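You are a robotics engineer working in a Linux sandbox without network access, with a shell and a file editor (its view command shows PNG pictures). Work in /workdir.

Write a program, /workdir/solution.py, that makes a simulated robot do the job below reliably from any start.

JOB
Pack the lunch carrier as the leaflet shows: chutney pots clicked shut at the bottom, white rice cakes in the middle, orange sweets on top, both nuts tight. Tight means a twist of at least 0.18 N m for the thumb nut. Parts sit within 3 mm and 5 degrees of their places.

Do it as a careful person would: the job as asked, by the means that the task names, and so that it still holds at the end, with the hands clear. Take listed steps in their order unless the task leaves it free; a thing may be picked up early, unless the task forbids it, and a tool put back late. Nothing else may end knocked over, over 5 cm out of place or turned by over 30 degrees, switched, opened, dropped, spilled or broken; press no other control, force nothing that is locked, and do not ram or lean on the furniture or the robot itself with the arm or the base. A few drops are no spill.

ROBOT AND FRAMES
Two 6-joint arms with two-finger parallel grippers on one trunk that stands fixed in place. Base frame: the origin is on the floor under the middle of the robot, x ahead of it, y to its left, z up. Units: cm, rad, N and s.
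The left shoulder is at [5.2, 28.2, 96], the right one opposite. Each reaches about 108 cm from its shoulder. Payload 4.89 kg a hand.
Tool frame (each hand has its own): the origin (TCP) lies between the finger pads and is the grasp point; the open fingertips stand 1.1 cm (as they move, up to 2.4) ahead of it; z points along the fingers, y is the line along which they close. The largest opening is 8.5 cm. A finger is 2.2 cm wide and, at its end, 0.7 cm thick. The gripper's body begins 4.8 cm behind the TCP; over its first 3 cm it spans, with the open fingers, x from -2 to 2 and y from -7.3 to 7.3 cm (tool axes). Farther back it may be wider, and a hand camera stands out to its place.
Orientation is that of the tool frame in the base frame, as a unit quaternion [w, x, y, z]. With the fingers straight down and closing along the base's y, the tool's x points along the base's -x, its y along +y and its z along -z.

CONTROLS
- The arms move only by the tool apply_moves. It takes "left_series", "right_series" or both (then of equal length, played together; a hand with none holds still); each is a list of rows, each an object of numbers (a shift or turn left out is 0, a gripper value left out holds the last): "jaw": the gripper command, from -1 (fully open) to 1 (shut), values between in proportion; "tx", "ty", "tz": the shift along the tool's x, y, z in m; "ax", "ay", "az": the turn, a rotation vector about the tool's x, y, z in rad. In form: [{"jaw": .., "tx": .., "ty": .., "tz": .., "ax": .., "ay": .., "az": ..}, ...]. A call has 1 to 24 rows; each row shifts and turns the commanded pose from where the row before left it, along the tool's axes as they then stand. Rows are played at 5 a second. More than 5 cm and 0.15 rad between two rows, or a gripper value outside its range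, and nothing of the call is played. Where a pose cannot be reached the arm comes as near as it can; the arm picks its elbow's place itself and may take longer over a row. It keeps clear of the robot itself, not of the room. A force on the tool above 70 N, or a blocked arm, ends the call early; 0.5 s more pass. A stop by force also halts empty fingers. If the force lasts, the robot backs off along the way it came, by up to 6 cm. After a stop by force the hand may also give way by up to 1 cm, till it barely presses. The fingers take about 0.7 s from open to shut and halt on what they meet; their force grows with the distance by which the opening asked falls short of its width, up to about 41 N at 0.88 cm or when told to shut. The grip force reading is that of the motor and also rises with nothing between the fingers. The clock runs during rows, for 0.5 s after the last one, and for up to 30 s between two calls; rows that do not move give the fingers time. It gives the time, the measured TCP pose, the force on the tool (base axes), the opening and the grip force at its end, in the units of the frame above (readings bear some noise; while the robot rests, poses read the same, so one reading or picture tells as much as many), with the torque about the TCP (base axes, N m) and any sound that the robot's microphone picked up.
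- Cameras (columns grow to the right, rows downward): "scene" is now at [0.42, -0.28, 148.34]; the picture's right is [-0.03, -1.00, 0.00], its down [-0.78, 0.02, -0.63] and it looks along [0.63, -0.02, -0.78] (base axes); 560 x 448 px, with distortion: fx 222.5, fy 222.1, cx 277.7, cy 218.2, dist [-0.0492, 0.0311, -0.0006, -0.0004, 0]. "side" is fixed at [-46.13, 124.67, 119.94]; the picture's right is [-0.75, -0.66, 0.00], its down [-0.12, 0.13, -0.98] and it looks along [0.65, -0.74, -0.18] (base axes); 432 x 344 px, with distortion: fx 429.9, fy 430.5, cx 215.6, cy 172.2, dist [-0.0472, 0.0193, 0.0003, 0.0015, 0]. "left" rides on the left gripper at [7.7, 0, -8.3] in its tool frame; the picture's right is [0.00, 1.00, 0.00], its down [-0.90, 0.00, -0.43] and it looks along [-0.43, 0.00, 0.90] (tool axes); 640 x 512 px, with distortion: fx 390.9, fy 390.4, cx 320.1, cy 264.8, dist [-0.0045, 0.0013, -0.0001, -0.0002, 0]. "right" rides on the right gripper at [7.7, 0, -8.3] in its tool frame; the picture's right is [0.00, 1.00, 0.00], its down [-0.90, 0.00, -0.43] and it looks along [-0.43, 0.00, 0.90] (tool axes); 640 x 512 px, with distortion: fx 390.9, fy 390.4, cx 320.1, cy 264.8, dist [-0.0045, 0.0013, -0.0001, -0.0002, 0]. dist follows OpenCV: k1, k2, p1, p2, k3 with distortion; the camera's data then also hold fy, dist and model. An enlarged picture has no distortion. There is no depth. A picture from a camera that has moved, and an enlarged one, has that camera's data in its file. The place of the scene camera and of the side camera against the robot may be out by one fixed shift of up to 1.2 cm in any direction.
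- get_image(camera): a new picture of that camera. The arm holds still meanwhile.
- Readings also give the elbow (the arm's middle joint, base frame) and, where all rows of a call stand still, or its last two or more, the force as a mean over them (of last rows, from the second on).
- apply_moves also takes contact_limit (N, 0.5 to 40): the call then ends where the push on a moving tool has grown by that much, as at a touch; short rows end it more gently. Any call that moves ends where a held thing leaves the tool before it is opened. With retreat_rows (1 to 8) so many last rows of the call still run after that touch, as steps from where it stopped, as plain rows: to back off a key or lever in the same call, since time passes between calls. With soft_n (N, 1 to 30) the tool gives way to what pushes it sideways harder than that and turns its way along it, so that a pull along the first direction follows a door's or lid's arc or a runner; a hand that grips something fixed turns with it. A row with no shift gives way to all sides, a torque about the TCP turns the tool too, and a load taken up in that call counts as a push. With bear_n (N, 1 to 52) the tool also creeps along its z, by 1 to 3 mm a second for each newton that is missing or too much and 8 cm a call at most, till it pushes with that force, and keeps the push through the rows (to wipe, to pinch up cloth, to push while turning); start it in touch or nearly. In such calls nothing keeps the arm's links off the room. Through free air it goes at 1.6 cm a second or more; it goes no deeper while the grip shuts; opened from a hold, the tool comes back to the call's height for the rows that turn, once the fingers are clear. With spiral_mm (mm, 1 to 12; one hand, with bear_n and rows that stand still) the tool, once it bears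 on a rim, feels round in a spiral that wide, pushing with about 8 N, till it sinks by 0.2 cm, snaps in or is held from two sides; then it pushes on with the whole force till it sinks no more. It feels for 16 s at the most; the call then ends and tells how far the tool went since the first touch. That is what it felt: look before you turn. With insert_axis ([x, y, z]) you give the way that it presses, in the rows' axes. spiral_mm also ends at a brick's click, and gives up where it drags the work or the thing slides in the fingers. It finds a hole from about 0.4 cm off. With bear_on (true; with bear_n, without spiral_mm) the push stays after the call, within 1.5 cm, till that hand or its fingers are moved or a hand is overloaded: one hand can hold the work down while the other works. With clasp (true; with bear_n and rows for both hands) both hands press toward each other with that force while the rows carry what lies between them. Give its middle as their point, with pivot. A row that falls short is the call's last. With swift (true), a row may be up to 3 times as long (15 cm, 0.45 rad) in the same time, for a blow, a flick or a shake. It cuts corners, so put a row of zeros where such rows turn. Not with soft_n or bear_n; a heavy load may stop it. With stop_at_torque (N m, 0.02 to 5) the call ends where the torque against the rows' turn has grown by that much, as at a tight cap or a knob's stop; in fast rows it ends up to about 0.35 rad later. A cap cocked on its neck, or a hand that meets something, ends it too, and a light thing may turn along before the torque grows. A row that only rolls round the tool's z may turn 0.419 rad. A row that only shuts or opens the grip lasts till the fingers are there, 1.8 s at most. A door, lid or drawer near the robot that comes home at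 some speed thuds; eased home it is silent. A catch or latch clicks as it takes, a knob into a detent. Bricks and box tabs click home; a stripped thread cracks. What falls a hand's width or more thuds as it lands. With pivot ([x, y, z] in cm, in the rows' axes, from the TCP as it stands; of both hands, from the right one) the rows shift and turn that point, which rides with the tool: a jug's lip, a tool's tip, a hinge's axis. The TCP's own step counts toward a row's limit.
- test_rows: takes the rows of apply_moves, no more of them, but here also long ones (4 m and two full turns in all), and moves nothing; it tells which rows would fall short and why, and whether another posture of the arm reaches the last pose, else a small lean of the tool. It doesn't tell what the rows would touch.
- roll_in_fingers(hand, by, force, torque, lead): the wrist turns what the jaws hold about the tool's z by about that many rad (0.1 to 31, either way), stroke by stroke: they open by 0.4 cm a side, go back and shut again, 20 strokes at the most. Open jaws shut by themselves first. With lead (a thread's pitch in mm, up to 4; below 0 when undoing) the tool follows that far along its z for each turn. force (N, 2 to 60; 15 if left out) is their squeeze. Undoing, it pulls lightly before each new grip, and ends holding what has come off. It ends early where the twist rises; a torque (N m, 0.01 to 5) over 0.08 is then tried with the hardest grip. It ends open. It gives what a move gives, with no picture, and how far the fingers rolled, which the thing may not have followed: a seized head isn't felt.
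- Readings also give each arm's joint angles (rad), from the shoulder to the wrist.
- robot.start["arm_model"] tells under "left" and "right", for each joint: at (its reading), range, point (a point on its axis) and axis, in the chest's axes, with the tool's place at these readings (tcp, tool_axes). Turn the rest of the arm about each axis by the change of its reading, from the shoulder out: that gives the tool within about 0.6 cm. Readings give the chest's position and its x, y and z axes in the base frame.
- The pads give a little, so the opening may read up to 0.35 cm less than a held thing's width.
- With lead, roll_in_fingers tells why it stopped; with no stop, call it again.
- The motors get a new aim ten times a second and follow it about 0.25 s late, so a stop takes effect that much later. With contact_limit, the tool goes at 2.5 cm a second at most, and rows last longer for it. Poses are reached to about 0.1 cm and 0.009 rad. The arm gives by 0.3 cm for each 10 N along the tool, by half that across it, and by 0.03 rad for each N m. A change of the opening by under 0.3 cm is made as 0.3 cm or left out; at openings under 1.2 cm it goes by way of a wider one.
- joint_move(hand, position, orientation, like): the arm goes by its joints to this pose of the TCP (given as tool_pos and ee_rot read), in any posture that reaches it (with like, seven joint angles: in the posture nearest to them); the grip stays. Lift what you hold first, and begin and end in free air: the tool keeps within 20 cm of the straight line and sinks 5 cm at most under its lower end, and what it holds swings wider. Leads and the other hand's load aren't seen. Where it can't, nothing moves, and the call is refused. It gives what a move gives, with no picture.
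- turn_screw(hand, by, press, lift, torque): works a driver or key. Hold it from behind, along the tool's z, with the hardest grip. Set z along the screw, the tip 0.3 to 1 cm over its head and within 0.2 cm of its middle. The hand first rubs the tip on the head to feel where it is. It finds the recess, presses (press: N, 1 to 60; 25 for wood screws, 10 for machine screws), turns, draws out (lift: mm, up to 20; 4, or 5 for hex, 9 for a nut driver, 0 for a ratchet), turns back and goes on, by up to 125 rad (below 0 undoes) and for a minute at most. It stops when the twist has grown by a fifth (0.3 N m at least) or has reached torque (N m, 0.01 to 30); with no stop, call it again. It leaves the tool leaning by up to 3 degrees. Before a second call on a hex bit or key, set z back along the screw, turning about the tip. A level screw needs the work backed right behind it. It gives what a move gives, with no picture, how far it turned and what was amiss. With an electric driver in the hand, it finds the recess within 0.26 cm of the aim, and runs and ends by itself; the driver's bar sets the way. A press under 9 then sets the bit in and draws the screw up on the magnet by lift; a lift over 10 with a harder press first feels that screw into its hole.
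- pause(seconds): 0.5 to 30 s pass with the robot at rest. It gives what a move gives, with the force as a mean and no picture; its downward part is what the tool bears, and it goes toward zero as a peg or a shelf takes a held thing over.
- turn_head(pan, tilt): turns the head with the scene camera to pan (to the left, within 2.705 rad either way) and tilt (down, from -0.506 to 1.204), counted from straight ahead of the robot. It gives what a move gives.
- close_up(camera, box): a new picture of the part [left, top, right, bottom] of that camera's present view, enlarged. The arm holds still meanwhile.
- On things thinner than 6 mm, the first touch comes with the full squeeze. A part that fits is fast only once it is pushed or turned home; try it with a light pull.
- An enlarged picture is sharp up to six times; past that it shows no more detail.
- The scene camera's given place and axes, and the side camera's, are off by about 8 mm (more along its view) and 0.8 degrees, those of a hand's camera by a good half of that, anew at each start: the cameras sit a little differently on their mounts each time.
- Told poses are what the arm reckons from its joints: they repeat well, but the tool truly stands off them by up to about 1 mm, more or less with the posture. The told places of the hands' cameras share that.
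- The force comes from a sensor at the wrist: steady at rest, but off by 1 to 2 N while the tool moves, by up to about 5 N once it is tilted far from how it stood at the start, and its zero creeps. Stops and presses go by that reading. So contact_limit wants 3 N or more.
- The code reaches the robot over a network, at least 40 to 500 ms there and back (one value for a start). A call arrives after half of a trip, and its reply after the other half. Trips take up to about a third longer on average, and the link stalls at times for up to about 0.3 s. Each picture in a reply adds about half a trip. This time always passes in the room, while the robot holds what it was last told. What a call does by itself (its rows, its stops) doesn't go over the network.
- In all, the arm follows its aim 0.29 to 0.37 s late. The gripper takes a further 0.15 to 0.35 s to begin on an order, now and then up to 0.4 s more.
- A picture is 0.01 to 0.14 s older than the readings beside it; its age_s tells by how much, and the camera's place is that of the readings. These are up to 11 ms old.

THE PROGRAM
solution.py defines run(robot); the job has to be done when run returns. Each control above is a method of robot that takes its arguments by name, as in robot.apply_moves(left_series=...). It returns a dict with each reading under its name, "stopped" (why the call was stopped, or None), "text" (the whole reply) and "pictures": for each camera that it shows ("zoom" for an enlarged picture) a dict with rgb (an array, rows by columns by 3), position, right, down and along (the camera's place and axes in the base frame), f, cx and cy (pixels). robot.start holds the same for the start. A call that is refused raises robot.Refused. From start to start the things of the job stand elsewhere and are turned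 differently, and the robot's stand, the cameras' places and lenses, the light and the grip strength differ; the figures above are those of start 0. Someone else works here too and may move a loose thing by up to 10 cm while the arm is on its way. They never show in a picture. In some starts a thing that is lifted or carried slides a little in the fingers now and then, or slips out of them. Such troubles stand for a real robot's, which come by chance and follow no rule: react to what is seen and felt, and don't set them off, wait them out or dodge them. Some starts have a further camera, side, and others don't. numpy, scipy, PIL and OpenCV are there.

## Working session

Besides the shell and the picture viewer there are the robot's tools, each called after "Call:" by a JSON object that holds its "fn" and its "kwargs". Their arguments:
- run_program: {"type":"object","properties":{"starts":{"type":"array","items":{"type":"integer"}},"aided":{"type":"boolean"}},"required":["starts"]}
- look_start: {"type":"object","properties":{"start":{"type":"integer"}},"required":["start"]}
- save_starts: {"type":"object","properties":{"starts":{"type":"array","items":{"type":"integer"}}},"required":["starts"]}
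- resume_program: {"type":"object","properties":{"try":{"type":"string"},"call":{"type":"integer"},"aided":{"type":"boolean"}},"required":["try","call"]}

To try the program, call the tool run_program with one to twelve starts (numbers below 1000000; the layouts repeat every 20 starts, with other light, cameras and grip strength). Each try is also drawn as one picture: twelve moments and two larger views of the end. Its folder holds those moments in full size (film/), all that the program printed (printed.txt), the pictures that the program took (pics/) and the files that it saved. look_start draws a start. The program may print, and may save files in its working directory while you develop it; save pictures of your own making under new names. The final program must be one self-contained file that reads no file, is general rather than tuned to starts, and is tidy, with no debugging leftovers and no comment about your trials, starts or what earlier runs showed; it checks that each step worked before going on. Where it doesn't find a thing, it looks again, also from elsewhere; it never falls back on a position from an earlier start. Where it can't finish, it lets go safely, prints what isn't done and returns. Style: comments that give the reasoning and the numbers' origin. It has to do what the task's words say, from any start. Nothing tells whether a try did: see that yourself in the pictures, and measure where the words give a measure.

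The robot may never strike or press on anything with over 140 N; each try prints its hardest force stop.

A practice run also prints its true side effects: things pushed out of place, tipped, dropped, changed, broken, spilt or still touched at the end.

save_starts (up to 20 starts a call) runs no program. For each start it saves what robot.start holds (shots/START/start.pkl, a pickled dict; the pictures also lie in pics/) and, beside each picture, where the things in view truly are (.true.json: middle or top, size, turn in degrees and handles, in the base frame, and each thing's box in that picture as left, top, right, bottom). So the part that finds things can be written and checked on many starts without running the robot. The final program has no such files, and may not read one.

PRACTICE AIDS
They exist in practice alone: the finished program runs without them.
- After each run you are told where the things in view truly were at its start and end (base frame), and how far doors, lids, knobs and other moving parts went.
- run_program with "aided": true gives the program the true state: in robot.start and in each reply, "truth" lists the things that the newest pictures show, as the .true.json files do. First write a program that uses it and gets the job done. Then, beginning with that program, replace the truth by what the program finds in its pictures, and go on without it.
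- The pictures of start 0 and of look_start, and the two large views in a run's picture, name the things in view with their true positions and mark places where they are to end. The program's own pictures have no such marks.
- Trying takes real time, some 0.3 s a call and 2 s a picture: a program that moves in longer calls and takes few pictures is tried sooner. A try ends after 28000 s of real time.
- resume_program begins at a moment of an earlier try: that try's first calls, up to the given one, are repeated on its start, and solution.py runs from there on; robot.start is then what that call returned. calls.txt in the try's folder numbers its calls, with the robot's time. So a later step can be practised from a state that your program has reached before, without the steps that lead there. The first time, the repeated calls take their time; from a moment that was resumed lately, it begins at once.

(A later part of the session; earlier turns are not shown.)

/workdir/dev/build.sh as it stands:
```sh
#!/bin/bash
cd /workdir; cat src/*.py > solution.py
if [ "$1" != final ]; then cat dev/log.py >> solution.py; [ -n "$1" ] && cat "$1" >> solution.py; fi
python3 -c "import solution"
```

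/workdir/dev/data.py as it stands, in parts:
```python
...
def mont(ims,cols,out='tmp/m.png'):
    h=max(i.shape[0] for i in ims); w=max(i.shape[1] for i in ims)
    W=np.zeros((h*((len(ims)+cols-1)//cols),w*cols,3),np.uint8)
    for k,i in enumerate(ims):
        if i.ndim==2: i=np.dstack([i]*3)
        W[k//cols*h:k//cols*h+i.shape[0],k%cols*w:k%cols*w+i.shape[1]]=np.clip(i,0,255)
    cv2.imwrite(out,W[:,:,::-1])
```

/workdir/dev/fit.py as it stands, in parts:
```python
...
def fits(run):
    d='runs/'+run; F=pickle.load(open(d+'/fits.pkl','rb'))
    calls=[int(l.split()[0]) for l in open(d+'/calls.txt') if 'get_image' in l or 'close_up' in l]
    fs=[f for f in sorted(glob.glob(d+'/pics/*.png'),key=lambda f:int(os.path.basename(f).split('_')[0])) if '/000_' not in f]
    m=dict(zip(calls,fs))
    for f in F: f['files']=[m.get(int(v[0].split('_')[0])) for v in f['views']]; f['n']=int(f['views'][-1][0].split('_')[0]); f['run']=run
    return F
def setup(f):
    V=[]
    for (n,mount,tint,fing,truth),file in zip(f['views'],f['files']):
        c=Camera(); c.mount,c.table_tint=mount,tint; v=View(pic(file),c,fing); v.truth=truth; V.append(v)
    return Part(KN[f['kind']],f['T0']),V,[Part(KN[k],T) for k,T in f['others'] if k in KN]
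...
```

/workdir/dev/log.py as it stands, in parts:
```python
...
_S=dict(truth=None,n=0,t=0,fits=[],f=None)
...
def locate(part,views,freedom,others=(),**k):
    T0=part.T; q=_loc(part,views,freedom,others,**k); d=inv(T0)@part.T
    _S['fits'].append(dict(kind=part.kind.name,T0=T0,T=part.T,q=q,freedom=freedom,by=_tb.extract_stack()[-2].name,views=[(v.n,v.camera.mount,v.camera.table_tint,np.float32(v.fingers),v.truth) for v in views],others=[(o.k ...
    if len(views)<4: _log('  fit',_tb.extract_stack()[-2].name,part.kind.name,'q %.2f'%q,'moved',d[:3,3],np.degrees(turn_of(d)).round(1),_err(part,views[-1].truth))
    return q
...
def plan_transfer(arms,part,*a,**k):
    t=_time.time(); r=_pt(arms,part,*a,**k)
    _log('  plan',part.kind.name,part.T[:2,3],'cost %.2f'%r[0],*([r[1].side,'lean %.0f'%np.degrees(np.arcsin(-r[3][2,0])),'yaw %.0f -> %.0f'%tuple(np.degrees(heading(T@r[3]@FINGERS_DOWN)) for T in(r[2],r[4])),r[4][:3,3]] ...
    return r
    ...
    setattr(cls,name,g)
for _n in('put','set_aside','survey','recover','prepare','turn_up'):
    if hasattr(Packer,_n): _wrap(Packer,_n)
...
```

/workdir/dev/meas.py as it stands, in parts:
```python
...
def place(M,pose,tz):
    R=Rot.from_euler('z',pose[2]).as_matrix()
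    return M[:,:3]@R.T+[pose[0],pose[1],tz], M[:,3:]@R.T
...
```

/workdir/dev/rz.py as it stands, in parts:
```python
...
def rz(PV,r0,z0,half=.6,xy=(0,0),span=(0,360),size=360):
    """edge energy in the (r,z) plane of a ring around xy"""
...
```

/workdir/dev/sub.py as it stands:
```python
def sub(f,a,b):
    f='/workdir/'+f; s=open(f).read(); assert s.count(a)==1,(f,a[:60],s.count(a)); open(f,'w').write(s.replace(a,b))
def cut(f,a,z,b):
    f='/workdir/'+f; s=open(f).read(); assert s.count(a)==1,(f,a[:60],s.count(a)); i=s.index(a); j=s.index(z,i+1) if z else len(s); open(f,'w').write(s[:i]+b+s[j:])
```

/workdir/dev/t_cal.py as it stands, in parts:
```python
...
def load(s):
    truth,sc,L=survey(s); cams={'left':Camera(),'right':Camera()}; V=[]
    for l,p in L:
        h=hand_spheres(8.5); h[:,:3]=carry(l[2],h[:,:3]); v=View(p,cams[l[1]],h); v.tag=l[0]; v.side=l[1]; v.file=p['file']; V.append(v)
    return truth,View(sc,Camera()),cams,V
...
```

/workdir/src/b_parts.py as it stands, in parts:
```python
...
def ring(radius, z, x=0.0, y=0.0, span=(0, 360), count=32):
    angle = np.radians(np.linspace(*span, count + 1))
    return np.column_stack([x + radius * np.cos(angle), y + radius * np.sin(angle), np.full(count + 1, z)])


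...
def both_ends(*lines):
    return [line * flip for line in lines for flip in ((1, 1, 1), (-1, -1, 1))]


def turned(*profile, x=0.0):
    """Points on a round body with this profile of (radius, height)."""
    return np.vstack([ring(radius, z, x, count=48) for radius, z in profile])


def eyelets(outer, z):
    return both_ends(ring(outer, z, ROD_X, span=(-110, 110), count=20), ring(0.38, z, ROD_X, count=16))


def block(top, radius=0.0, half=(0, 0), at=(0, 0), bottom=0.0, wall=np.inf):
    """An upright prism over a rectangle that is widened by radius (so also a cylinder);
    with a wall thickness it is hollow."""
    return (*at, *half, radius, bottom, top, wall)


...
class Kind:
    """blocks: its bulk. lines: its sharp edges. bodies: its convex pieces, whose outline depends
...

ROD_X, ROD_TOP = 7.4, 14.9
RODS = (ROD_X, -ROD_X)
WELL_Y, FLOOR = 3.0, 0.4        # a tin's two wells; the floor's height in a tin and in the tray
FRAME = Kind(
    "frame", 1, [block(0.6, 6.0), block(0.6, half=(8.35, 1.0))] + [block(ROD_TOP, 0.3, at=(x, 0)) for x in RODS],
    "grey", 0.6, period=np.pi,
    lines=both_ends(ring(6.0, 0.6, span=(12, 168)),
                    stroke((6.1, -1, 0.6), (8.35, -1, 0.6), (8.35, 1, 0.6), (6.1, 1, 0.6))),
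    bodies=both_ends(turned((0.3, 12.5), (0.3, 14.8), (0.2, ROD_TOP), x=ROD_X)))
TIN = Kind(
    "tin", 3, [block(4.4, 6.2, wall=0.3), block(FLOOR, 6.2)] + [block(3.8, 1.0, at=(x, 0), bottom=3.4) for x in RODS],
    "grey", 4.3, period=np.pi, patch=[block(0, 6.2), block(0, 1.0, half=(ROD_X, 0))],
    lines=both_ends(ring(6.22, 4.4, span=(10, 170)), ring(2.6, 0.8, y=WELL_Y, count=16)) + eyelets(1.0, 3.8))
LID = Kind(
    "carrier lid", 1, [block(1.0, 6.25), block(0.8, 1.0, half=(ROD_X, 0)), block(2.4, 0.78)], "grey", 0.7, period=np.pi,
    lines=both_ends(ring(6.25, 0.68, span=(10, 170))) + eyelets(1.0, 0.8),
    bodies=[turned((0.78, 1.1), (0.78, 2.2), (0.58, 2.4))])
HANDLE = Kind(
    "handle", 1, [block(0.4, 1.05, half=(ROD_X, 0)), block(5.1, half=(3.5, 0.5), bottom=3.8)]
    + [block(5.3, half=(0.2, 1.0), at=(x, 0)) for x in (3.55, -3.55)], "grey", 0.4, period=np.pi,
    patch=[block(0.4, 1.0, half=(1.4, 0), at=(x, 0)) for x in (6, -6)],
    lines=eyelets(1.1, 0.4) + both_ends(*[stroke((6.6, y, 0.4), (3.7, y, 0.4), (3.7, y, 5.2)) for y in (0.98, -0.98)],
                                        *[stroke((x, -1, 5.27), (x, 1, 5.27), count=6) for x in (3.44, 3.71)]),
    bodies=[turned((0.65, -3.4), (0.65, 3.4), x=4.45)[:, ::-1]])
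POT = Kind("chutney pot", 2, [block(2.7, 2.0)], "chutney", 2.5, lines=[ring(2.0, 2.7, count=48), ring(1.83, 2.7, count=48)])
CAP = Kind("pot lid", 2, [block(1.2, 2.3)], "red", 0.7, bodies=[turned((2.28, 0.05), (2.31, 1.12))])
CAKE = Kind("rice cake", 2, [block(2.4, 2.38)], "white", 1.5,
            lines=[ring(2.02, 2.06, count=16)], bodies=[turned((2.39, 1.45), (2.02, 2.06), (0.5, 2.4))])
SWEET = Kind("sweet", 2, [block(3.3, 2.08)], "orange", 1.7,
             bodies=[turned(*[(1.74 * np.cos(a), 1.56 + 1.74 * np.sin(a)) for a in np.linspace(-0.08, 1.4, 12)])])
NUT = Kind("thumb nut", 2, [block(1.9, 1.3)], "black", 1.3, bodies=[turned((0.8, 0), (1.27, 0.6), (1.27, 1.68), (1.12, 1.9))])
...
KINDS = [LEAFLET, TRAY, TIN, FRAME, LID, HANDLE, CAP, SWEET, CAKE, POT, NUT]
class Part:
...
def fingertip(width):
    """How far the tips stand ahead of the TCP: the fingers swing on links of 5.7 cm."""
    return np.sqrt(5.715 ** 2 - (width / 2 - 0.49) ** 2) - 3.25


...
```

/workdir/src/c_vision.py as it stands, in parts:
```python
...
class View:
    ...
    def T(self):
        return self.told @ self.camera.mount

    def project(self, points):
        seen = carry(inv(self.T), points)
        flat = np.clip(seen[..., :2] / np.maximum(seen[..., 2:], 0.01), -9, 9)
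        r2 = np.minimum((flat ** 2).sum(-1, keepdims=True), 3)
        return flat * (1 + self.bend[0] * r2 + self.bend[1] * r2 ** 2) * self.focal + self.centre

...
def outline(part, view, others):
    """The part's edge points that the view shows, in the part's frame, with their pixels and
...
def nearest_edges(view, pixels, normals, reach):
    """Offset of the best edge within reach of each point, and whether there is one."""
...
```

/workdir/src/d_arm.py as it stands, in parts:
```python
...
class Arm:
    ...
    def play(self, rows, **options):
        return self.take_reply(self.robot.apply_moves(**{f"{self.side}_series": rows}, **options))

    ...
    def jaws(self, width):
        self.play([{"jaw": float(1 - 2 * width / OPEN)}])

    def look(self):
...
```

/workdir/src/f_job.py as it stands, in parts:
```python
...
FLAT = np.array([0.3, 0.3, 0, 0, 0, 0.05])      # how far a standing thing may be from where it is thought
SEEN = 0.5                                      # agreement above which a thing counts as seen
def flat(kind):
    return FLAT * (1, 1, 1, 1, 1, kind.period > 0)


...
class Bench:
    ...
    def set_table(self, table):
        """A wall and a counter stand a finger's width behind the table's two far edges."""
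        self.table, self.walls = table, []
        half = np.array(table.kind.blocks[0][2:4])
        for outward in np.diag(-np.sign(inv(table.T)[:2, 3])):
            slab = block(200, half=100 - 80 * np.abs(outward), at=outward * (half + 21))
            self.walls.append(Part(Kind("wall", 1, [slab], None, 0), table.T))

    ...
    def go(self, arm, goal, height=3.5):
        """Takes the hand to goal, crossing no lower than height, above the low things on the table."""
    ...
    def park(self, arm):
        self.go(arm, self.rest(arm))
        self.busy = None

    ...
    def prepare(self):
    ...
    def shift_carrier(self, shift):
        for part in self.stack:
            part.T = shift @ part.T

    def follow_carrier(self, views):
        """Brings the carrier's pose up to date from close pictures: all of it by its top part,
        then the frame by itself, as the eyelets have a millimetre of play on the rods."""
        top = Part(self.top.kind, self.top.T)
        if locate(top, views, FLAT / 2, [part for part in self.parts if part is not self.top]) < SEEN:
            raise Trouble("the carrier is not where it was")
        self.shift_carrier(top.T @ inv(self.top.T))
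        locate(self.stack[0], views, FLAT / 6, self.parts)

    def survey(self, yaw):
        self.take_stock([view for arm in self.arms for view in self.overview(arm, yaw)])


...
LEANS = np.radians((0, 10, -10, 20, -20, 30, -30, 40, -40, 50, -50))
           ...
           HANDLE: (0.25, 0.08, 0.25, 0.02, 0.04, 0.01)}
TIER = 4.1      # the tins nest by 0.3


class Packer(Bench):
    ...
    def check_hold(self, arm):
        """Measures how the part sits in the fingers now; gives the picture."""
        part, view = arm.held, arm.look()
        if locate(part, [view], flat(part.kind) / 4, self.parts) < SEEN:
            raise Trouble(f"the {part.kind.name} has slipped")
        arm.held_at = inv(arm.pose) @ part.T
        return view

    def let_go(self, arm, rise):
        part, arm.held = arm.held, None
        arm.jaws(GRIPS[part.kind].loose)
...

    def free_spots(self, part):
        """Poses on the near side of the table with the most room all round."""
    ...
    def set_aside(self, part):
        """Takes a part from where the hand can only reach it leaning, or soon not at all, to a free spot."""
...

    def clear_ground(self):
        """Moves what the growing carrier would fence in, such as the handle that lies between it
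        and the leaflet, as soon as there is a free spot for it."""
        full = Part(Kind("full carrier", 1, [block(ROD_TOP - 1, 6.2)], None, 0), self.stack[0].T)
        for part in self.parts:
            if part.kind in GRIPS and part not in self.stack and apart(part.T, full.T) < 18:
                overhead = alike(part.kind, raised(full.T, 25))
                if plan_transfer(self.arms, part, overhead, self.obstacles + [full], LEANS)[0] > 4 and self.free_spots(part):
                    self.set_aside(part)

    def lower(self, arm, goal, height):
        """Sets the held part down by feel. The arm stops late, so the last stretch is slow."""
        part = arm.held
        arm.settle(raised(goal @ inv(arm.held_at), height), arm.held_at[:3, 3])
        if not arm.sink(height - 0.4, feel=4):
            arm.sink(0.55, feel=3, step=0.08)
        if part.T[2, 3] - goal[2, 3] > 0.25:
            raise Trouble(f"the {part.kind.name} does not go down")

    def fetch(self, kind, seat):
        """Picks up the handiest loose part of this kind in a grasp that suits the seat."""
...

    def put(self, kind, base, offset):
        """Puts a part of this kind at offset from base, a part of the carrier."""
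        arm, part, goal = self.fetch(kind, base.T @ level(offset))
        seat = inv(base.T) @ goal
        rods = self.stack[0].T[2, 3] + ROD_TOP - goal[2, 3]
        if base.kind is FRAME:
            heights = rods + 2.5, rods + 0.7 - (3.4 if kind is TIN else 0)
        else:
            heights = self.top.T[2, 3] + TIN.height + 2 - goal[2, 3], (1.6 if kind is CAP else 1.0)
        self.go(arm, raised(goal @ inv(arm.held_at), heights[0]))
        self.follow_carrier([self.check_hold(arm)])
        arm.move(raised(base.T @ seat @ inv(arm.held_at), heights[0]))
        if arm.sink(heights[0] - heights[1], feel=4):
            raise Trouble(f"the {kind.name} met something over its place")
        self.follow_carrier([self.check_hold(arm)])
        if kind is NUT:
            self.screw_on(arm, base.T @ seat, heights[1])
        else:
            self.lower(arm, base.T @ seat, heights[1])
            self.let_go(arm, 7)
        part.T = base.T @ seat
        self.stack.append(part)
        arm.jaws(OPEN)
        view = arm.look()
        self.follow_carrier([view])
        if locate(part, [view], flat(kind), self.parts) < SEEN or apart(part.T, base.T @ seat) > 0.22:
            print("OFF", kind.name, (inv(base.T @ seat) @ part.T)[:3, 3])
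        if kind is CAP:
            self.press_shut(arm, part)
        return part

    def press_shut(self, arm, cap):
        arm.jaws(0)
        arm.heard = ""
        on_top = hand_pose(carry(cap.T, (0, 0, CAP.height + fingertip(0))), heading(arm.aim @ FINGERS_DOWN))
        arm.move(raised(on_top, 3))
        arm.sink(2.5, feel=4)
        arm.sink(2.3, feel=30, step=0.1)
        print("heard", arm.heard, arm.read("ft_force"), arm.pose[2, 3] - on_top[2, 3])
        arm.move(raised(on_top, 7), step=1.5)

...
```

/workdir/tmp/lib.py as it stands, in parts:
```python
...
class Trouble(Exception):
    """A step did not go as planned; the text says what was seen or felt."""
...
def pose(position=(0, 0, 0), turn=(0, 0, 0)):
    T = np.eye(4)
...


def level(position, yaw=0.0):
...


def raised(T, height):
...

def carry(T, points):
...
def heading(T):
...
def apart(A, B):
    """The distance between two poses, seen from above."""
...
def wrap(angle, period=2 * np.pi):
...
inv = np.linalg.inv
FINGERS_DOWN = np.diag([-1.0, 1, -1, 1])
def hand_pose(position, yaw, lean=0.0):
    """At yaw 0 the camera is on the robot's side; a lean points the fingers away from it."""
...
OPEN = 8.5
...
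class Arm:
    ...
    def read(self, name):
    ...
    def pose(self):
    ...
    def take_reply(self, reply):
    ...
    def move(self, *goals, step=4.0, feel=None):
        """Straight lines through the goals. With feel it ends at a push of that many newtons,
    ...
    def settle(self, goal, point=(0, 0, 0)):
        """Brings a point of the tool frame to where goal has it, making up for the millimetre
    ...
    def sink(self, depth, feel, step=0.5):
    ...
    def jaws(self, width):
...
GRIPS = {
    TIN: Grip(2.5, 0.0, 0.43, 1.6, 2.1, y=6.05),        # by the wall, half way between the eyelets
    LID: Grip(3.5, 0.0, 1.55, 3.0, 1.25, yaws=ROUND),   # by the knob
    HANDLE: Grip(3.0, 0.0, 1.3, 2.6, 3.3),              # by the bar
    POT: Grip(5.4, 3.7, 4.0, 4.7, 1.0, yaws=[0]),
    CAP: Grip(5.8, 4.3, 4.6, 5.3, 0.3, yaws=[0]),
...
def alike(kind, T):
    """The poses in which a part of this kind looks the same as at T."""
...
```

View /workdir/tmp/m.png

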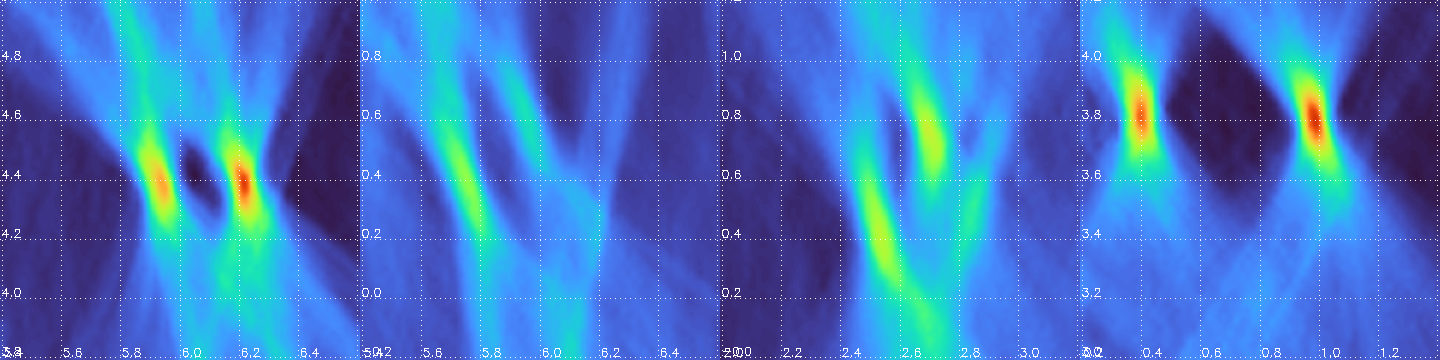

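```bash
cd /workdir && python3 - <<'EOF'
import sys; sys.path.insert(0,'dev')
from sub import *
sub('src/b_parts.py','''lines=both_ends(ring(6.22, 4.4, span=(10, 170)), ring(2.6, 0.8, y=WELL_Y, count=16)) + eyelets(1.0, 3.8))''',
'''lines=both_ends(ring(6.21, 4.39, span=(10, 170)), ring(5.93, 4.39, span=(0, 180)), ring(5.76, FLOOR, span=(0, 180), count=16),
                    ring(2.53, FLOOR, y=WELL_Y, count=16), ring(2.7, 0.74, y=WELL_Y, count=16)) + eyelets(0.99, 3.8))''')
sub('src/b_parts.py','ring(0.38, z, ROD_X, count=16)','ring(0.4, z, ROD_X, count=16)')
cut('src/f_job.py','    def follow_carrier(self','    def survey(','''    def follow_carrier(self, view, freedom):
        """Brings the pose of the whole carrier up to date by a close picture of its top part."""
        top = Part(self.top.kind, self.top.T)
        if locate(top, [view], freedom, [part for part in self.parts if part is not self.top]) < SEEN:
            raise Trouble("the carrier is not where it was")
        self.shift_carrier(top.T @ inv(self.top.T))

''')
cut('src/f_job.py','    def clear_ground(self','    def lower(','''    def clear_ground(self):
        """Moves what the growing carrier would fence in, such as the handle that lies between it
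        and the leaflet."""
        full = Part(Kind("full carrier", 1, [block(ROD_TOP - 1, 6.2)], None, 0), self.stack[0].T)
        for part in self.parts:
            if part.kind in GRIPS and part not in self.stack and apart(part.T, full.T) < 18:
                later = plan_transfer(self.arms, part, alike(part.kind, raised(full.T, 25)), self.obstacles + [full], LEANS)[0]
                if later > 1 and later > 1 + plan_transfer(self.arms, part, self.free_spots(part), self.obstacles, LEANS)[0]:
                    self.set_aside(part)

''')
cut('src/f_job.py','    def put(self',None,'''    def put(self, kind, base, offset):
        """Puts a part of this kind at offset from base, a part of the carrier."""
        arm, part, goal = self.fetch(kind, base.T @ level(offset))
        seat = inv(base.T) @ goal
        rods = self.stack[0].T[2, 3] + ROD_TOP - goal[2, 3]
        if base.kind is FRAME:
            heights = rods + 2.5, rods + 0.7 - (3.4 if kind is TIN else 0)
        else:
            heights = self.top.T[2, 3] + TIN.height + 2 - goal[2, 3], (1.6 if kind is CAP else 1.0)
        self.go(arm, raised(goal @ inv(arm.held_at), heights[0]))
        view = self.check_hold(arm)
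        self.follow_carrier(view, (0.12, 0.12, 0, 0, 0, 0.003))
        if base is not self.top:
            locate(base, [view], (0.04, 0.04, 0, 0, 0, 0), self.parts)
        arm.settle(raised(base.T @ seat @ inv(arm.held_at), heights[0]), arm.held_at[:3, 3])
        if arm.sink(heights[0] - heights[1], feel=4):
            raise Trouble(f"the {kind.name} met something over its place")
        self.check_hold(arm)
        self.lower(arm, base.T @ seat, heights[1])
        self.let_go(arm, 7)
        self.parts.remove(part)

    def in_place(self, kind, base, offset):
        """Looks down on the carrier, and adds the part to it if it is seen in its place."""
        arm, frame = self.busy, self.stack[0]
        arm.jaws(OPEN)
        yaw = heading(arm.aim @ FINGERS_DOWN)
        yaw += wrap(heading(frame.T) + np.pi / 2 - yaw, np.pi)      # a rod on either side of the fingers
        view = self.view(arm, carry(frame.T, (0, 0, ROD_TOP)), 21, yaw, -0.44)
        part = Part(kind, base.T @ level(offset))
        if kind not in (TIN, LID):
            self.follow_carrier(view, FLAT / 2)
        if locate(part, [view], flat(kind), self.parts) < SEEN:
            return False
        locate(frame, [view], FLAT / 3, self.parts + [part])
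        if apart(part.T, base.T @ level(offset)) > 0.22:
            return False
        self.parts.append(part)
        self.stack.append(part)
        return True

    def press_shut(self, arm, cap):
        arm.jaws(0)
        arm.heard = ""
        on_top = hand_pose(carry(cap.T, (0, 0, CAP.height + fingertip(0))), heading(arm.aim @ FINGERS_DOWN))
        self.go(arm, raised(on_top, 3))
        arm.sink(2.5, feel=4)
        arm.sink(2.3, feel=30, step=0.1)
        print("heard", arm.heard, arm.read("ft_force"), arm.pose[2, 3] - on_top[2, 3])
        arm.move(raised(on_top, 7), step=1.5)

    def tighten(self, arm, nut):
        arm.jaws(GRIPS[NUT].wide)
        at = hand_pose(carry(nut.T, (0, 0, 1.0 + fingertip(2.6))), heading(arm.aim @ FINGERS_DOWN))
        self.go(arm, raised(at, 3))
        arm.settle(raised(at, 3))
        arm.sink(3, feel=4)
        for _ in range(3):
            stopped = arm.take_reply(self.robot.roll_in_fingers(hand=arm.side, by=25, force=15, torque=0.25, lead=1.0))
            print("roll", stopped, arm.reply.get("fingers rolled"), arm.reply.get("strokes"), (arm.pose - at)[:3, 3], heading(arm.pose @ inv(at)))
            if stopped:
                break
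        arm.aim = arm.pose
        arm.move(raised(arm.aim, 7), step=1.5)

    def recover(self, yaw):
        raise SystemExit

    def do_step(self, kind, base, offset):
        if kind is TIN and len(self.stack) > 1:
            self.clear_ground()
        self.put(kind, base, offset)
        if not self.in_place(kind, base, offset):
            raise Trouble(f"the {kind.name} is not in its place")
        if kind is CAP:
            self.press_shut(self.busy, self.stack[-1])
        if kind is NUT:
            self.tighten(self.busy, self.stack[-1])

    def pack(self):
        self.prepare()
        for kind, base, offset in STEPS[len(self.stack) - 1:]:
            self.do_step(kind, self.stack[base], offset)
        self.park(self.busy)


def run(robot):
    Packer(robot).pack()
''')
sub('src/f_job.py','''TIER = 4.1      # the tins nest by 0.3
''','''# The leaflet's steps: what goes on, onto the part of which step (0 is the frame), and where on it.
STEPS = [(TIN, 0, (0, 0, 0.6)), (POT, 1, (0, WELL_Y, FLOOR)), (POT, 1, (0, -WELL_Y, FLOOR)),
         (CAP, 2, (0, 0, 1.9)), (CAP, 3, (0, 0, 1.9)),
         (TIN, 0, (0, 0, 4.7)), (CAKE, 6, (0, WELL_Y, FLOOR)), (CAKE, 6, (0, -WELL_Y, FLOOR)),
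         (TIN, 0, (0, 0, 8.8)), (SWEET, 9, (0, WELL_Y, FLOOR)), (SWEET, 9, (0, -WELL_Y, FLOOR)),
         (LID, 0, (0, 0, 12.8)), (HANDLE, 0, (0, 0, 13.6)), (NUT, 0, (ROD_X, 0, 14.6)), (NUT, 0, (-ROD_X, 0, 14.6))]
''')
sub('dev/log.py',"for _n in('put',","""def _dump(s):
    return dict(table=(s.table.T,s.table.kind.blocks),parts=[(p.kind.name,p.T) for p in s.parts],stack=[s.parts.index(p) for p in s.stack],cams=[(a.camera.mount,a.camera.table_tint,a.aim) for a in s.arms],busy=s.busy and s.arms.index(s.busy))
def _restore(s,d):
    s.set_table(Part(Kind('table',1,d['table'][1],None,0),d['table'][0])); K={k.name:k for k in KINDS}
    s.parts=[Part(K[k],T) for k,T in d['parts']]; s.stack=[s.parts[i] for i in d['stack']]; s.busy=None if d['busy'] is None else s.arms[d['busy']]
    for a,(m,t,aim) in zip(s.arms,d['cams']): a.camera.mount,a.camera.table_tint,a.aim=m,t,aim
_ds=Packer.do_step; _CK={}
def _do(s,*a,**k):
    _CK[_S['n']]=_dump(s); _pk.dump(_CK,open('ck.pkl','wb')); return _ds(s,*a,**k)
Packer.do_step=_do
def _resume(run,n):
    Packer.prepare=lambda s,*a:_restore(s,_pk.load(open('/workdir/runs/%s/ck.pkl'%run,'rb'))[n]); _S['n']=n
for _n in('do_step','in_place',""")
EOF
cat > dev/lg.sh <<'EOF'
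#!/bin/bash
# short view of a log: lg.sh run from to
awk -v a=${2:-0} -v b=${3:-99999} '$1>=a && $1<=b' /workdir/runs/$1/log.txt | grep -v -E "apply [lr]  \[.* g 0\.[0-9] +$" | sed -E "s/\{'contact_limit': ([0-9]+)\}/c\1/; s/the force on the tool changed.*/TOUCH/; s/ +/ /g; s/\[ /[/g; s/ \]/]/g; s/([0-9])\. /\1 /g; s/([0-9])\.\]/\1]/g; s/-0([] ])/0\1/g; s/ \[0 0 0\]//; s/ tilt 0//; s/^ ?([0-9]+) [0-9.]+/\1/; s/,//g; s/ apply//; s/ Mz -?0\.0[0-9]?//" | cut -c1-190
EOF
chmod +x dev/lg.sh; dev/build.sh
```

```text
(no output)
```

Call:
{"fn": "run_program", "kwargs": {"starts": [0], "aided": true}}

```text
start 0: the program ran to its end; ended at 456 s after 257 calls; force stops 0; side effects: tf cake0 is still touched; picture: runs/018_start0/film.png
truly, at the start (base frame, cm): carrier frame middle [72.5, -3.2, 81.5], turned -44.0 degrees; lunch tin middle [58.4, -14.7, 76.2], turned 44.0 degrees; lunch tin middle [45.0, -0.1, 76.2], turned -42.0 degrees; lunch tin middle [58.4, 11.1, 76.2], turned -41.0 degrees; carrier lid middle [96.8, -18.9, 75.2], turned -46.0 degrees; carrier handle middle [78.7, 4.2, 76.6], turned -43.0 degrees; chutney pot middle [75.0, -27.2, 75.7], turned -43.0 degrees; rice cake middle [77.8, -32.8, 75.6], turned 138.0 degrees; sweet ball middle [79.2, -43.6, 75.6], turned 32.0 degrees; chutney pot middle [77.4, -21.5, 75.7], turned 138.0 degrees; rice cake middle [83.2, -26.8, 75.6], turned 138.0 degrees; sweet ball middle [90.2, -32.8, 76.0], turned -122.0 degrees; pot lid middle [83.3, -13.0, 74.6], turned 128.0 degrees; thumb nut middle [66.0, 26.7, 74.9], turned -93.0 degrees; pot lid middle [88.9, -7.6, 74.6], turned 161.0 degrees; thumb nut middle [65.8, 18.8, 74.9], turned 71.0 degrees
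truly, at the end (base frame, cm): carrier frame middle [72.5, -3.2, 81.5], turned -44.0 degrees; lunch tin middle [72.6, -3.1, 76.8], turned -44.0 degrees; lunch tin middle [72.5, -3.2, 80.9], turned -44.0 degrees; lunch tin middle [58.4, 11.1, 76.2], turned -41.0 degrees; carrier lid middle [96.8, -18.9, 75.2], turned -46.0 degrees; carrier handle middle [55.3, -18.0, 76.6], turned -44.0 degrees; chutney pot middle [74.8, -0.9, 76.3], turned 53.0 degrees; rice cake middle [77.9, -32.8, 75.6], turned 138.0 degrees; sweet ball middle [79.2, -43.6, 75.6], turned 32.0 degrees; chutney pot middle [70.6, -5.3, 76.3], turned -98.0 degrees; rice cake middle [70.6, -5.2, 80.3], turned 174.0 degrees; sweet ball middle [90.2, -32.8, 76.0], turned -122.0 degrees; pot lid middle [74.8, -0.9, 77.4], turned 164.0 degrees; thumb nut middle [66.0, 26.7, 74.9], turned -93.0 degrees; pot lid middle [70.6, -5.3, 77.4], turned 136.0 degrees; thumb nut middle [65.8, 18.8, 74.9], turned 71.0 degrees
heard snap [-0.9, 0.1, 4.8] -0.24029815543323707
heard snap [-3.2, -2.3, 27.5] -0.29029815543323423
TROUBLE the fingers missed the rice cake
```

```bash
cd /workdir && dev/lg.sh 018_start0 | grep -v -E " c[45] .*g [0-9.]+ $| plan " | head -150
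```

```text
0 PREPARE
2 CALIBRATE
21 mount [0.18 -0.08 -0.22] z 74.06865536078602
21 CALIBRATE
41 mount [-0.01 0.15 0.35] z 74.08403069402378
41 TAKE_STOCK
41 found 18 leaflet[86.1 4 74.1] tray[80.6 -29.9 74.1] tin[58.4 11 74.1] tin[45 -0.1 74.1] tin[58.4 -14.7 74.1] frame[72.5 -3.2 74.1] carrier lid[96.8 -18.9 74.1] handle[78.7 4.1 74.1] pot l
41 DO_STEP tin frame
44 fit pick tin q 0.91 moved [-0.02 -0.02 0] err [-0.03 0.01 0.08] yaw -0.4
49 r [62.51 -19.06 78.53] F [0.5 0.3 -0.1] w 0.43 g 37.8 
51 fit check_hold tin q 0.85 moved [0.05 0.06 0] [0 0 0.6] err [0.05 0.01 0.09] yaw 0.2
53 fit check_hold tin q 0.81 moved [0.01 0.01 0] [0 0 -0.1] err [-0.02 -0.04 0.11] yaw -0.2
53 fit follow_carrier frame q 0.85 moved [0.01 -0.02 0] err [0.02 0 0.03] yaw -0.2
58 fit check_hold tin q 0.75 moved [-0.04 -0.01 0] err [0.03 -0.06 0.06] yaw -0.2
62 r c3 [68.33 -7.45 79.13] F [0.7 0.2 0.5] w 0.43 g 38.4 TOUCH
64 IN_PLACE tin frame
67 fit in_place tin q 1.00 moved [0.03 0.03 0] [0 0 -0.1] err [-0.02 -0.11 0.08] yaw -0.3
67 fit in_place frame q 0.40 moved [-0.05 0.02 0] [0 0 0.1] err [0.04 -0.05 0.03] yaw -0.1
67 DO_STEP chutney pot tin
70 fit pick chutney pot q 1.00 moved [-0.05 0 0] err [0.01 -0.02 0.13]
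75 r [77.49 -21.44 77.66] F [0.0 0.1 0.5] w 3.96 g 18.3 
77 fit check_hold chutney pot q 0.99 moved [0.03 0.07 0] err [-0.02 -0.01 0.1]
79 fit check_hold chutney pot q 0.90 moved [-0.02 0 0] err [0.05 -0.01 0.03]
79 fit follow_carrier tin q 0.89 moved [-0.01 -0.06 0] err [0.03 -0.07 0.08] yaw -0.3
82 fit check_hold chutney pot q 0.93 moved [-0.01 0 0] err [0.01 -0.04 0.08]
86 r c3 [70.35 -5.39 78.26] F [-0.1 0.7 0.8] w 3.96 g 18.7 TOUCH
88 IN_PLACE chutney pot tin
91 fit follow_carrier tin q 0.92 moved [-0.02 0.01 0] err [0.03 -0.09 0.08] yaw -0.3
91 fit in_place chutney pot q 0.51 moved [-0.03 0.05 0] err [0.02 -0.07 0.13]
91 fit in_place frame q 0.69 moved [0.03 0.04 0] [0 0 -0.1] err [0.05 -0.05 0.03] yaw -0.2
91 DO_STEP chutney pot tin
94 fit pick chutney pot q 1.00 moved [-0.06 0.01 0] err [0.04 -0.02 0.13]
99 r [75.06 -27.18 77.75] F [0.0 0.2 0.4] w 3.96 g 18.7 
101 fit check_hold chutney pot q 1.00 moved [0 0.03 0] err [-0.05 -0.03 0.13]
103 fit check_hold chutney pot q 0.94 moved [0 -0.01 0] err [0.04 -0.08 0.07]
103 fit follow_carrier tin q 0.93 moved [0 -0.03 0] err [0.05 -0.07 0.08] yaw -0.2
108 fit check_hold chutney pot q 0.92 moved [-0.01 0.02 0] err [-0.03 0 0.07]
112 r c3 [74.65 -1.0 78.36] F [-0.2 0.1 0.7] w 3.96 g 18.0 TOUCH
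114 IN_PLACE chutney pot tin
117 fit follow_carrier tin q 0.89 moved [0.01 0.01 0] err [0.03 -0.07 0.08] yaw -0.3
117 fit in_place chutney pot q 0.62 moved [-0.02 -0.02 0] err [-0.03 -0.02 0.13]
117 fit in_place frame q 0.59 moved [-0.01 0 0] [0 0 0.1] err [0.06 -0.03 0.03] yaw -0.2
117 DO_STEP pot lid chutney pot
120 fit pick pot lid q 0.99 moved [-0.04 -0.02 0] err [-0.02 -0.09 0.08]
125 r [88.92 -7.65 76.61] F [0.4 0.6 -0.3] w 4.65 g 19.0 
127 fit check_hold pot lid q 0.97 moved [-0.02 -0.07 0] err [0.04 -0.13 0.03]
129 fit check_hold pot lid q 0.95 moved [0.04 0.01 0] err [-0.02 -0.05 0.1]
129 fit follow_carrier tin q 0.93 moved [-0.02 -0.01 0] err [0.05 -0.08 0.08] yaw -0.3
129 fit put chutney pot q 0.89 moved [0 0.03 0] err [0.02 -0.07 0.13]
134 fit check_hold pot lid q 0.87 moved [0 0.01 0] err [-0.06 -0.02 0.02]
139 r c3 [70.49 -5.38 79.53] F [0.5 0.4 2.6] w 4.65 g 19.1 
141 IN_PLACE pot lid chutney pot
144 fit follow_carrier tin q 0.89 moved [0.02 -0.01 0] err [0.04 -0.06 0.08] yaw -0.3
144 fit in_place pot lid q 0.80 moved [-0.05 -0.07 0] err [0 0.04 0.08]
144 fit in_place frame q 0.74 moved [0.03 0 0] [0 0 -0.2] err [0.05 0 0.03] yaw -0.3
145 r [73.21 -2.65 99.6] F [0.4 0.6 -0.2] w 0.0 g 32.9 
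148 r c30 [70.68 -5.27 80.38] F [-0.9 0.1 4.8] w 0.0 g 30.6 snap TOUCH
149 DO_STEP pot lid chutney pot
152 fit pick pot lid q 0.97 moved [-0.02 -0.02 0] err [0.01 -0.02 0.08]
156 r [83.37 -13.03 76.58] F [0.5 0.0 0.0] w 4.65 g 18.7 
158 fit check_hold pot lid q 0.98 moved [-0.07 -0.04 0] err [-0.04 -0.07 0.08]
160 fit check_hold pot lid q 0.97 moved [0.02 0 0] err [-0.01 -0.13 0.1]
160 fit follow_carrier tin q 0.96 moved [-0.03 -0.01 0] [0 0 0.1] err [-0.03 -0.07 0.08] yaw -0.2
160 fit put chutney pot q 0.94 moved [0 0.03 0] err [-0.02 -0.03 0.13]
164 fit check_hold pot lid q 0.94 moved [0.01 -0.01 0] err [0 -0.02 0.07]
168 r c3 [74.76 -0.97 79.51] F [0.3 0.7 0.7] w 4.65 g 19.0 TOUCH
170 IN_PLACE pot lid chutney pot
173 fit follow_carrier tin q 0.88 moved [0.01 -0.03 0] err [-0.01 -0.04 0.08] yaw -0.2
173 fit in_place pot lid q 0.87 moved [-0.03 -0.14 0] err [0.1 0.04 0.08]
173 fit in_place frame q 0.66 moved [0 0.02 0] [0 0 0.1] err [0.08 0 0.03] yaw -0.2
174 r [73.15 -2.54 99.57] F [-0.1 0.3 0.2] w 0.0 g 24.1 
177 r c30 [75.06 -0.8 80.33] F [-3.2 -2.3 27.5] w 0.0 g 30.7 snap 
178 DO_STEP tin frame
178 SET_ASIDE handle
182 fit pick handle q 0.86 moved [-0.03 -0.01 0] [0 0 -0.1] err [-0.07 -0.04 0.13] yaw -0.0
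187 l [78.63 4.16 79.84] F [-0.3 -1.1 0.3] w 1.35 g 40.7 
189 fit check_hold handle q 0.85 moved [0.03 -0.03 0] [0 0 -0.3] err [0.01 -0.09 0.04] tilt 1 yaw -0.3
191 fit check_hold handle q 0.94 moved [0.02 0.02 0] [0 0 0.1] err [-0.04 -0.05 0.08] tilt 1 yaw -0.7
196 l c3 [55.21 -18.07 79.82] F [-0.3 -0.6 1.1] w 1.35 g 40.7 TOUCH
201 fit pick tin q 0.90 moved [-0.01 0.01 0] [0 0 0.1] err [-0.01 -0.02 0.08] yaw 0.4
204 l [40.92 -4.65 78.64] F [-0.4 -1.5 0.9] w 0.43 g 37.8 
206 fit check_hold tin q 0.85 moved [0.07 0.12 0] [0 0 0.3] err [0.01 -0.07 0.04] yaw -0.3
208 fit check_hold tin q 0.83 moved [0.02 0.01 0] err [-0.08 -0.05 0.04] yaw 0.1
208 fit follow_carrier tin q 0.91 moved [0 0 -0.1] err [-0.01 -0.04 0.08] yaw -0.3
208 fit put frame q 0.65 moved [0.05 0.03 0] err [0.02 0.01 0.03] yaw -0.3
212 fit check_hold tin q 0.85 moved [-0.01 -0.04 0] err [-0.06 -0.07 0.12] yaw 0.2
216 l c3 [68.37 -7.51 83.32] F [-0.2 -0.5 1.9] w 0.43 g 38.0 
218 IN_PLACE tin frame
221 fit in_place tin q 0.99 moved [0 0.02 0] [0 0 0.3] err [0.01 0 0.08] yaw 0.1
221 fit in_place frame q 0.44 moved [-0.06 0 0] [0 0 -0.1] err [0.07 -0.03 0.03] yaw -0.4
221 DO_STEP rice cake tin
225 fit pick rice cake q 0.96 moved [0 -0.01 0] err [0.05 -0.1 0.08]
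230 r [83.25 -26.82 77.22] F [0.1 0.0 0.9] w 4.52 g 1.2 
232 fit check_hold rice cake q 0.67 moved [-0.04 0.12 0] err [0.01 0.01 0.01]
234 fit check_hold rice cake q 0.59 moved [0 -0.15 0] err [0.07 -0.09 0.04] tilt 1
234 fit follow_carrier tin q 0.88 moved [-0.03 -0.05 0] err [0.06 0.01 0.08] yaw 0.1
239 fit check_hold rice cake q 0.79 moved [-0.11 0.09 0] err [-0.03 -0.13 0.04] tilt 1
244 r c3 [70.6 -5.22 81.79] F [0.0 0.2 1.3] w 4.52 g 1.2 
246 IN_PLACE rice cake tin
249 fit follow_carrier tin q 0.89 moved [0.02 0.02 0] err [0.03 0.01 0.08] yaw 0.0
249 fit in_place rice cake q 0.97 moved [0.02 -0.15 0] err [-0.03 -0.03 0.08]
249 fit in_place frame q 0.69 moved [0.05 0.03 0] [0 0 0.1] err [0.04 0 0.03] yaw -0.3
249 DO_STEP rice cake tin
252 fit pick rice cake q 0.96 moved [-0.01 -0.01 0] err [0.06 -0.01 0.08]
257 r [77.88 -32.79 77.24] F [0.2 0.3 0.0] w 5.21 g 1.6 the held thing left the tool; the commanded pose i
257 !! TROUBLE in do_step the fingers missed the rice cake
257 real 396 s
```

```bash
cd /workdir && cat > dev/cr.py <<'EOF'
# crops of fits: cr.py run:n:kind ...
import sys; sys.path.insert(0,'dev')
from fit import *
ims=[]; S=int(os.environ.get('S',320)); cache={}
for a in sys.argv[1:]:
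    w=a.split(':')
    if len(w)==3: run=w.pop(0)
    if run not in cache: cache[run]=fits(run)
    rod=w[1][:3]=='rod'
    f=[f for f in cache[run] if f['n']==int(w[0]) and ('frame' if rod else w[1]) in f['kind']][-1]
    p,V,O=setup(f); p.T=f['T0' if os.environ.get('PRE') else 'T']; v=V[-1]
    c=carry(p.T,(0,0,p.kind.height/2)); half=p.kind.radius*1.25+.7
    if rod: c=carry(p.T,(ROD_X*(1 if w[1][3]=='+' else -1),0,14.3)); half=1.5
    q=v.project(c); k=S/2/(half*v.focal[0]/carry(inv(v.T),c)[2]); M=np.array([[k,0,S/2-k*q[0]],[0,k,S/2-k*q[1]]])
    im=cv2.warpAffine(np.uint8(255*(v.rgb/255)**.8),M,(S,S),flags=cv2.INTER_CUBIC); _,px,n=outline(p,v,O)
    if len(px):
        for x,ok in zip(px,nearest_edges(v,px,n,.9+.04*v.focal[0]/np.linalg.norm(v.T[:3,3]-p.T[:3,3]))[1]):
            x=np.rint(M@[*x,1]).astype(int); cv2.rectangle(im,x.tolist(),(x+1).tolist(),(0,255,0) if ok else (255,0,255),-1)
    cv2.putText(im,'%s %d %s %.2f'%(run[9:],f['n'],f['by'],f['q']),(3,14),0,.45,(255,255,0)); ims.append(im)
mont(ims,min(len(ims),int(os.environ.get('C',4))))
EOF
python3 dev/cr.py 018_start0:91:chut 173:lid 232:cake 234:cake 67:frame 67:rod+ 221:rod- 208:rod+
```

```text
(no output)
```

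View /workdir/tmp/m.png

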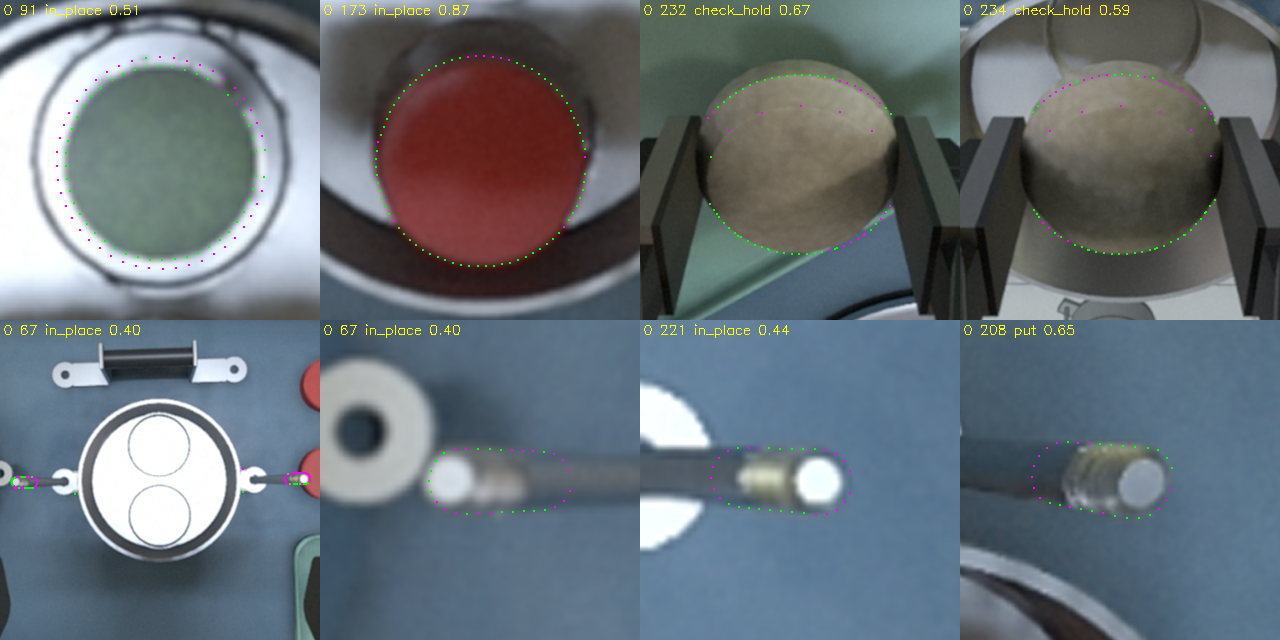

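```bash
cd /workdir && cat > tmp/h.py <<'EOF'
import sys; sys.path.insert(0,'dev')
from rz import *
F=fits('018_start0')
def pv(kind,d=36):
    PV=[]
    for f in F:
        if f['kind']==kind and f['q']>.39 and (len(f['views'])<4 or f['q']>.7):
            p,V,O=setup(f); p.T=f['T']
            if kind=='rice cake' and f['by']=='check_hold':
                if f['n']!=232: continue
                p.T=f['T0']; V=V*3
            PV+=[(p,v) for v in V if np.linalg.norm(v.T[:3,3]-p.T[:3,3])<d]
    print(len(PV)); return PV
c=pv('rice cake',45)
mont([rz(c,2.0,1.6,half=1.),rz(pv('pot lid'),2.2,0.6,half=.8),rz(pv('chutney pot'),1.9,2.6),rz(pv('frame',40),.4,14.7,half=.4,xy=(7.4,0))],4)
EOF
python3 tmp/h.py
```

```text
7
10
12
13
```

View /workdir/tmp/m.png

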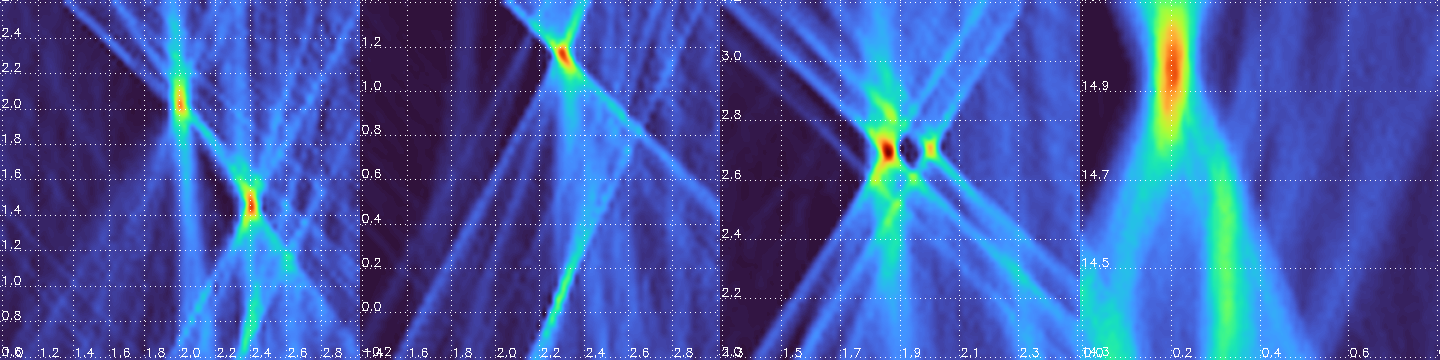

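```bash
cd /workdir && python3 - <<'EOF'
import sys; sys.path.insert(0,'dev')
from sub import *
f='src/b_parts.py'
sub(f,'ROD_X, ROD_TOP = 7.4, 14.9','ROD_X, ROD_TOP = 7.4, 15.0')
sub(f,'''(8.35, 1, 0.6), (6.1, 1, 0.6))),
    bodies=both_ends(turned((0.3, 12.5), (0.3, 14.8), (0.2, ROD_TOP), x=ROD_X)))''','''(8.35, 1, 0.6), (6.1, 1, 0.6)),
                    ring(0.205, ROD_TOP, ROD_X, count=24)))''')
sub(f,'lines=[ring(2.0, 2.7, count=48), ring(1.83, 2.7, count=48)]','lines=[ring(2.0, 2.7, count=24), ring(1.85, 2.7, count=72)]')
sub(f,'bodies=[turned((2.28, 0.05), (2.31, 1.12))]','lines=[ring(2.3, 1.17)], bodies=[turned((2.28, 0.02), (2.3, 1.17))]')
sub(f,'lines=[ring(2.02, 2.06, count=16)], bodies=[turned((2.39, 1.45), (2.02, 2.06), (0.5, 2.4))]','lines=[ring(2.02, 2.05, count=16), ring(2.4, 1.45, count=24)],\n            bodies=[turned((2.3, 0.55), (2.4, 1.45), (2.02, 2.05), (0.5, 2.4))]')
sub('src/d_arm.py','''        self.play([{"jaw": float(1 - 2 * width / OPEN)}])
''','''        """The fingers halt where a light thing gives way before them; then the order is repeated."""
        for _ in range(4):
            if not self.play([{"jaw": float(1 - 2 * width / OPEN)}]):
                return
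            self.aim = self.pose
''')
EOF
echo "_resume('018_start0',249)" > tmp/r.py; dev/build.sh tmp/r.py; python3 dev/cr.py 018_start0:91:chut 173:lid 232:cake 234:cake 67:frame 67:rod+ 221:rod- 208:rod+
```

```text
(no output)
```

Call:
{"fn": "resume_program", "kwargs": {"try": "018_start0", "call": 249, "aided": true}}

```text
start 0: the program ran to its end; ended at 471 s after 18 calls; force stops 0; side effects: tf cake0 is still touched; picture: runs/019_start0/film.png
truly, at the start (base frame, cm): carrier frame middle [72.5, -3.2, 81.5], turned -44.0 degrees; lunch tin middle [58.4, -14.7, 76.2], turned 44.0 degrees; lunch tin middle [45.0, -0.1, 76.2], turned -42.0 degrees; lunch tin middle [58.4, 11.1, 76.2], turned -41.0 degrees; carrier lid middle [96.8, -18.9, 75.2], turned -46.0 degrees; carrier handle middle [78.7, 4.2, 76.6], turned -43.0 degrees; chutney pot middle [75.0, -27.2, 75.7], turned -43.0 degrees; rice cake middle [77.8, -32.8, 75.6], turned 138.0 degrees; sweet ball middle [79.2, -43.6, 75.6], turned 32.0 degrees; chutney pot middle [77.4, -21.5, 75.7], turned 138.0 degrees; rice cake middle [83.2, -26.8, 75.6], turned 138.0 degrees; sweet ball middle [90.2, -32.8, 76.0], turned -122.0 degrees; pot lid middle [83.3, -13.0, 74.6], turned 128.0 degrees; thumb nut middle [66.0, 26.7, 74.9], turned -93.0 degrees; pot lid middle [88.9, -7.6, 74.6], turned 161.0 degrees; thumb nut middle [65.8, 18.8, 74.9], turned 71.0 degrees
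truly, at the end (base frame, cm): carrier frame middle [72.5, -3.2, 81.5], turned -44.0 degrees; lunch tin middle [72.6, -3.1, 76.8], turned -44.0 degrees; lunch tin middle [72.5, -3.2, 80.9], turned -44.0 degrees; lunch tin middle [58.4, 11.1, 76.2], turned -41.0 degrees; carrier lid middle [96.8, -18.9, 75.2], turned -46.0 degrees; carrier handle middle [55.3, -18.0, 76.6], turned -44.0 degrees; chutney pot middle [74.8, -0.9, 76.3], turned 53.0 degrees; rice cake middle [74.6, -0.9, 81.4], turned 174.0 degrees; sweet ball middle [79.2, -43.6, 75.6], turned 32.0 degrees; chutney pot middle [70.6, -5.3, 76.3], turned -98.0 degrees; rice cake middle [70.6, -5.2, 80.3], turned 174.0 degrees; sweet ball middle [90.2, -32.8, 76.0], turned -122.0 degrees; pot lid middle [74.8, -0.9, 77.4], turned 164.0 degrees; thumb nut middle [66.0, 26.7, 74.9], turned -93.0 degrees; pot lid middle [70.6, -5.3, 77.4], turned 136.0 degrees; thumb nut middle [65.8, 18.8, 74.9], turned 71.0 degrees
TROUBLE the rice cake has slipped
```

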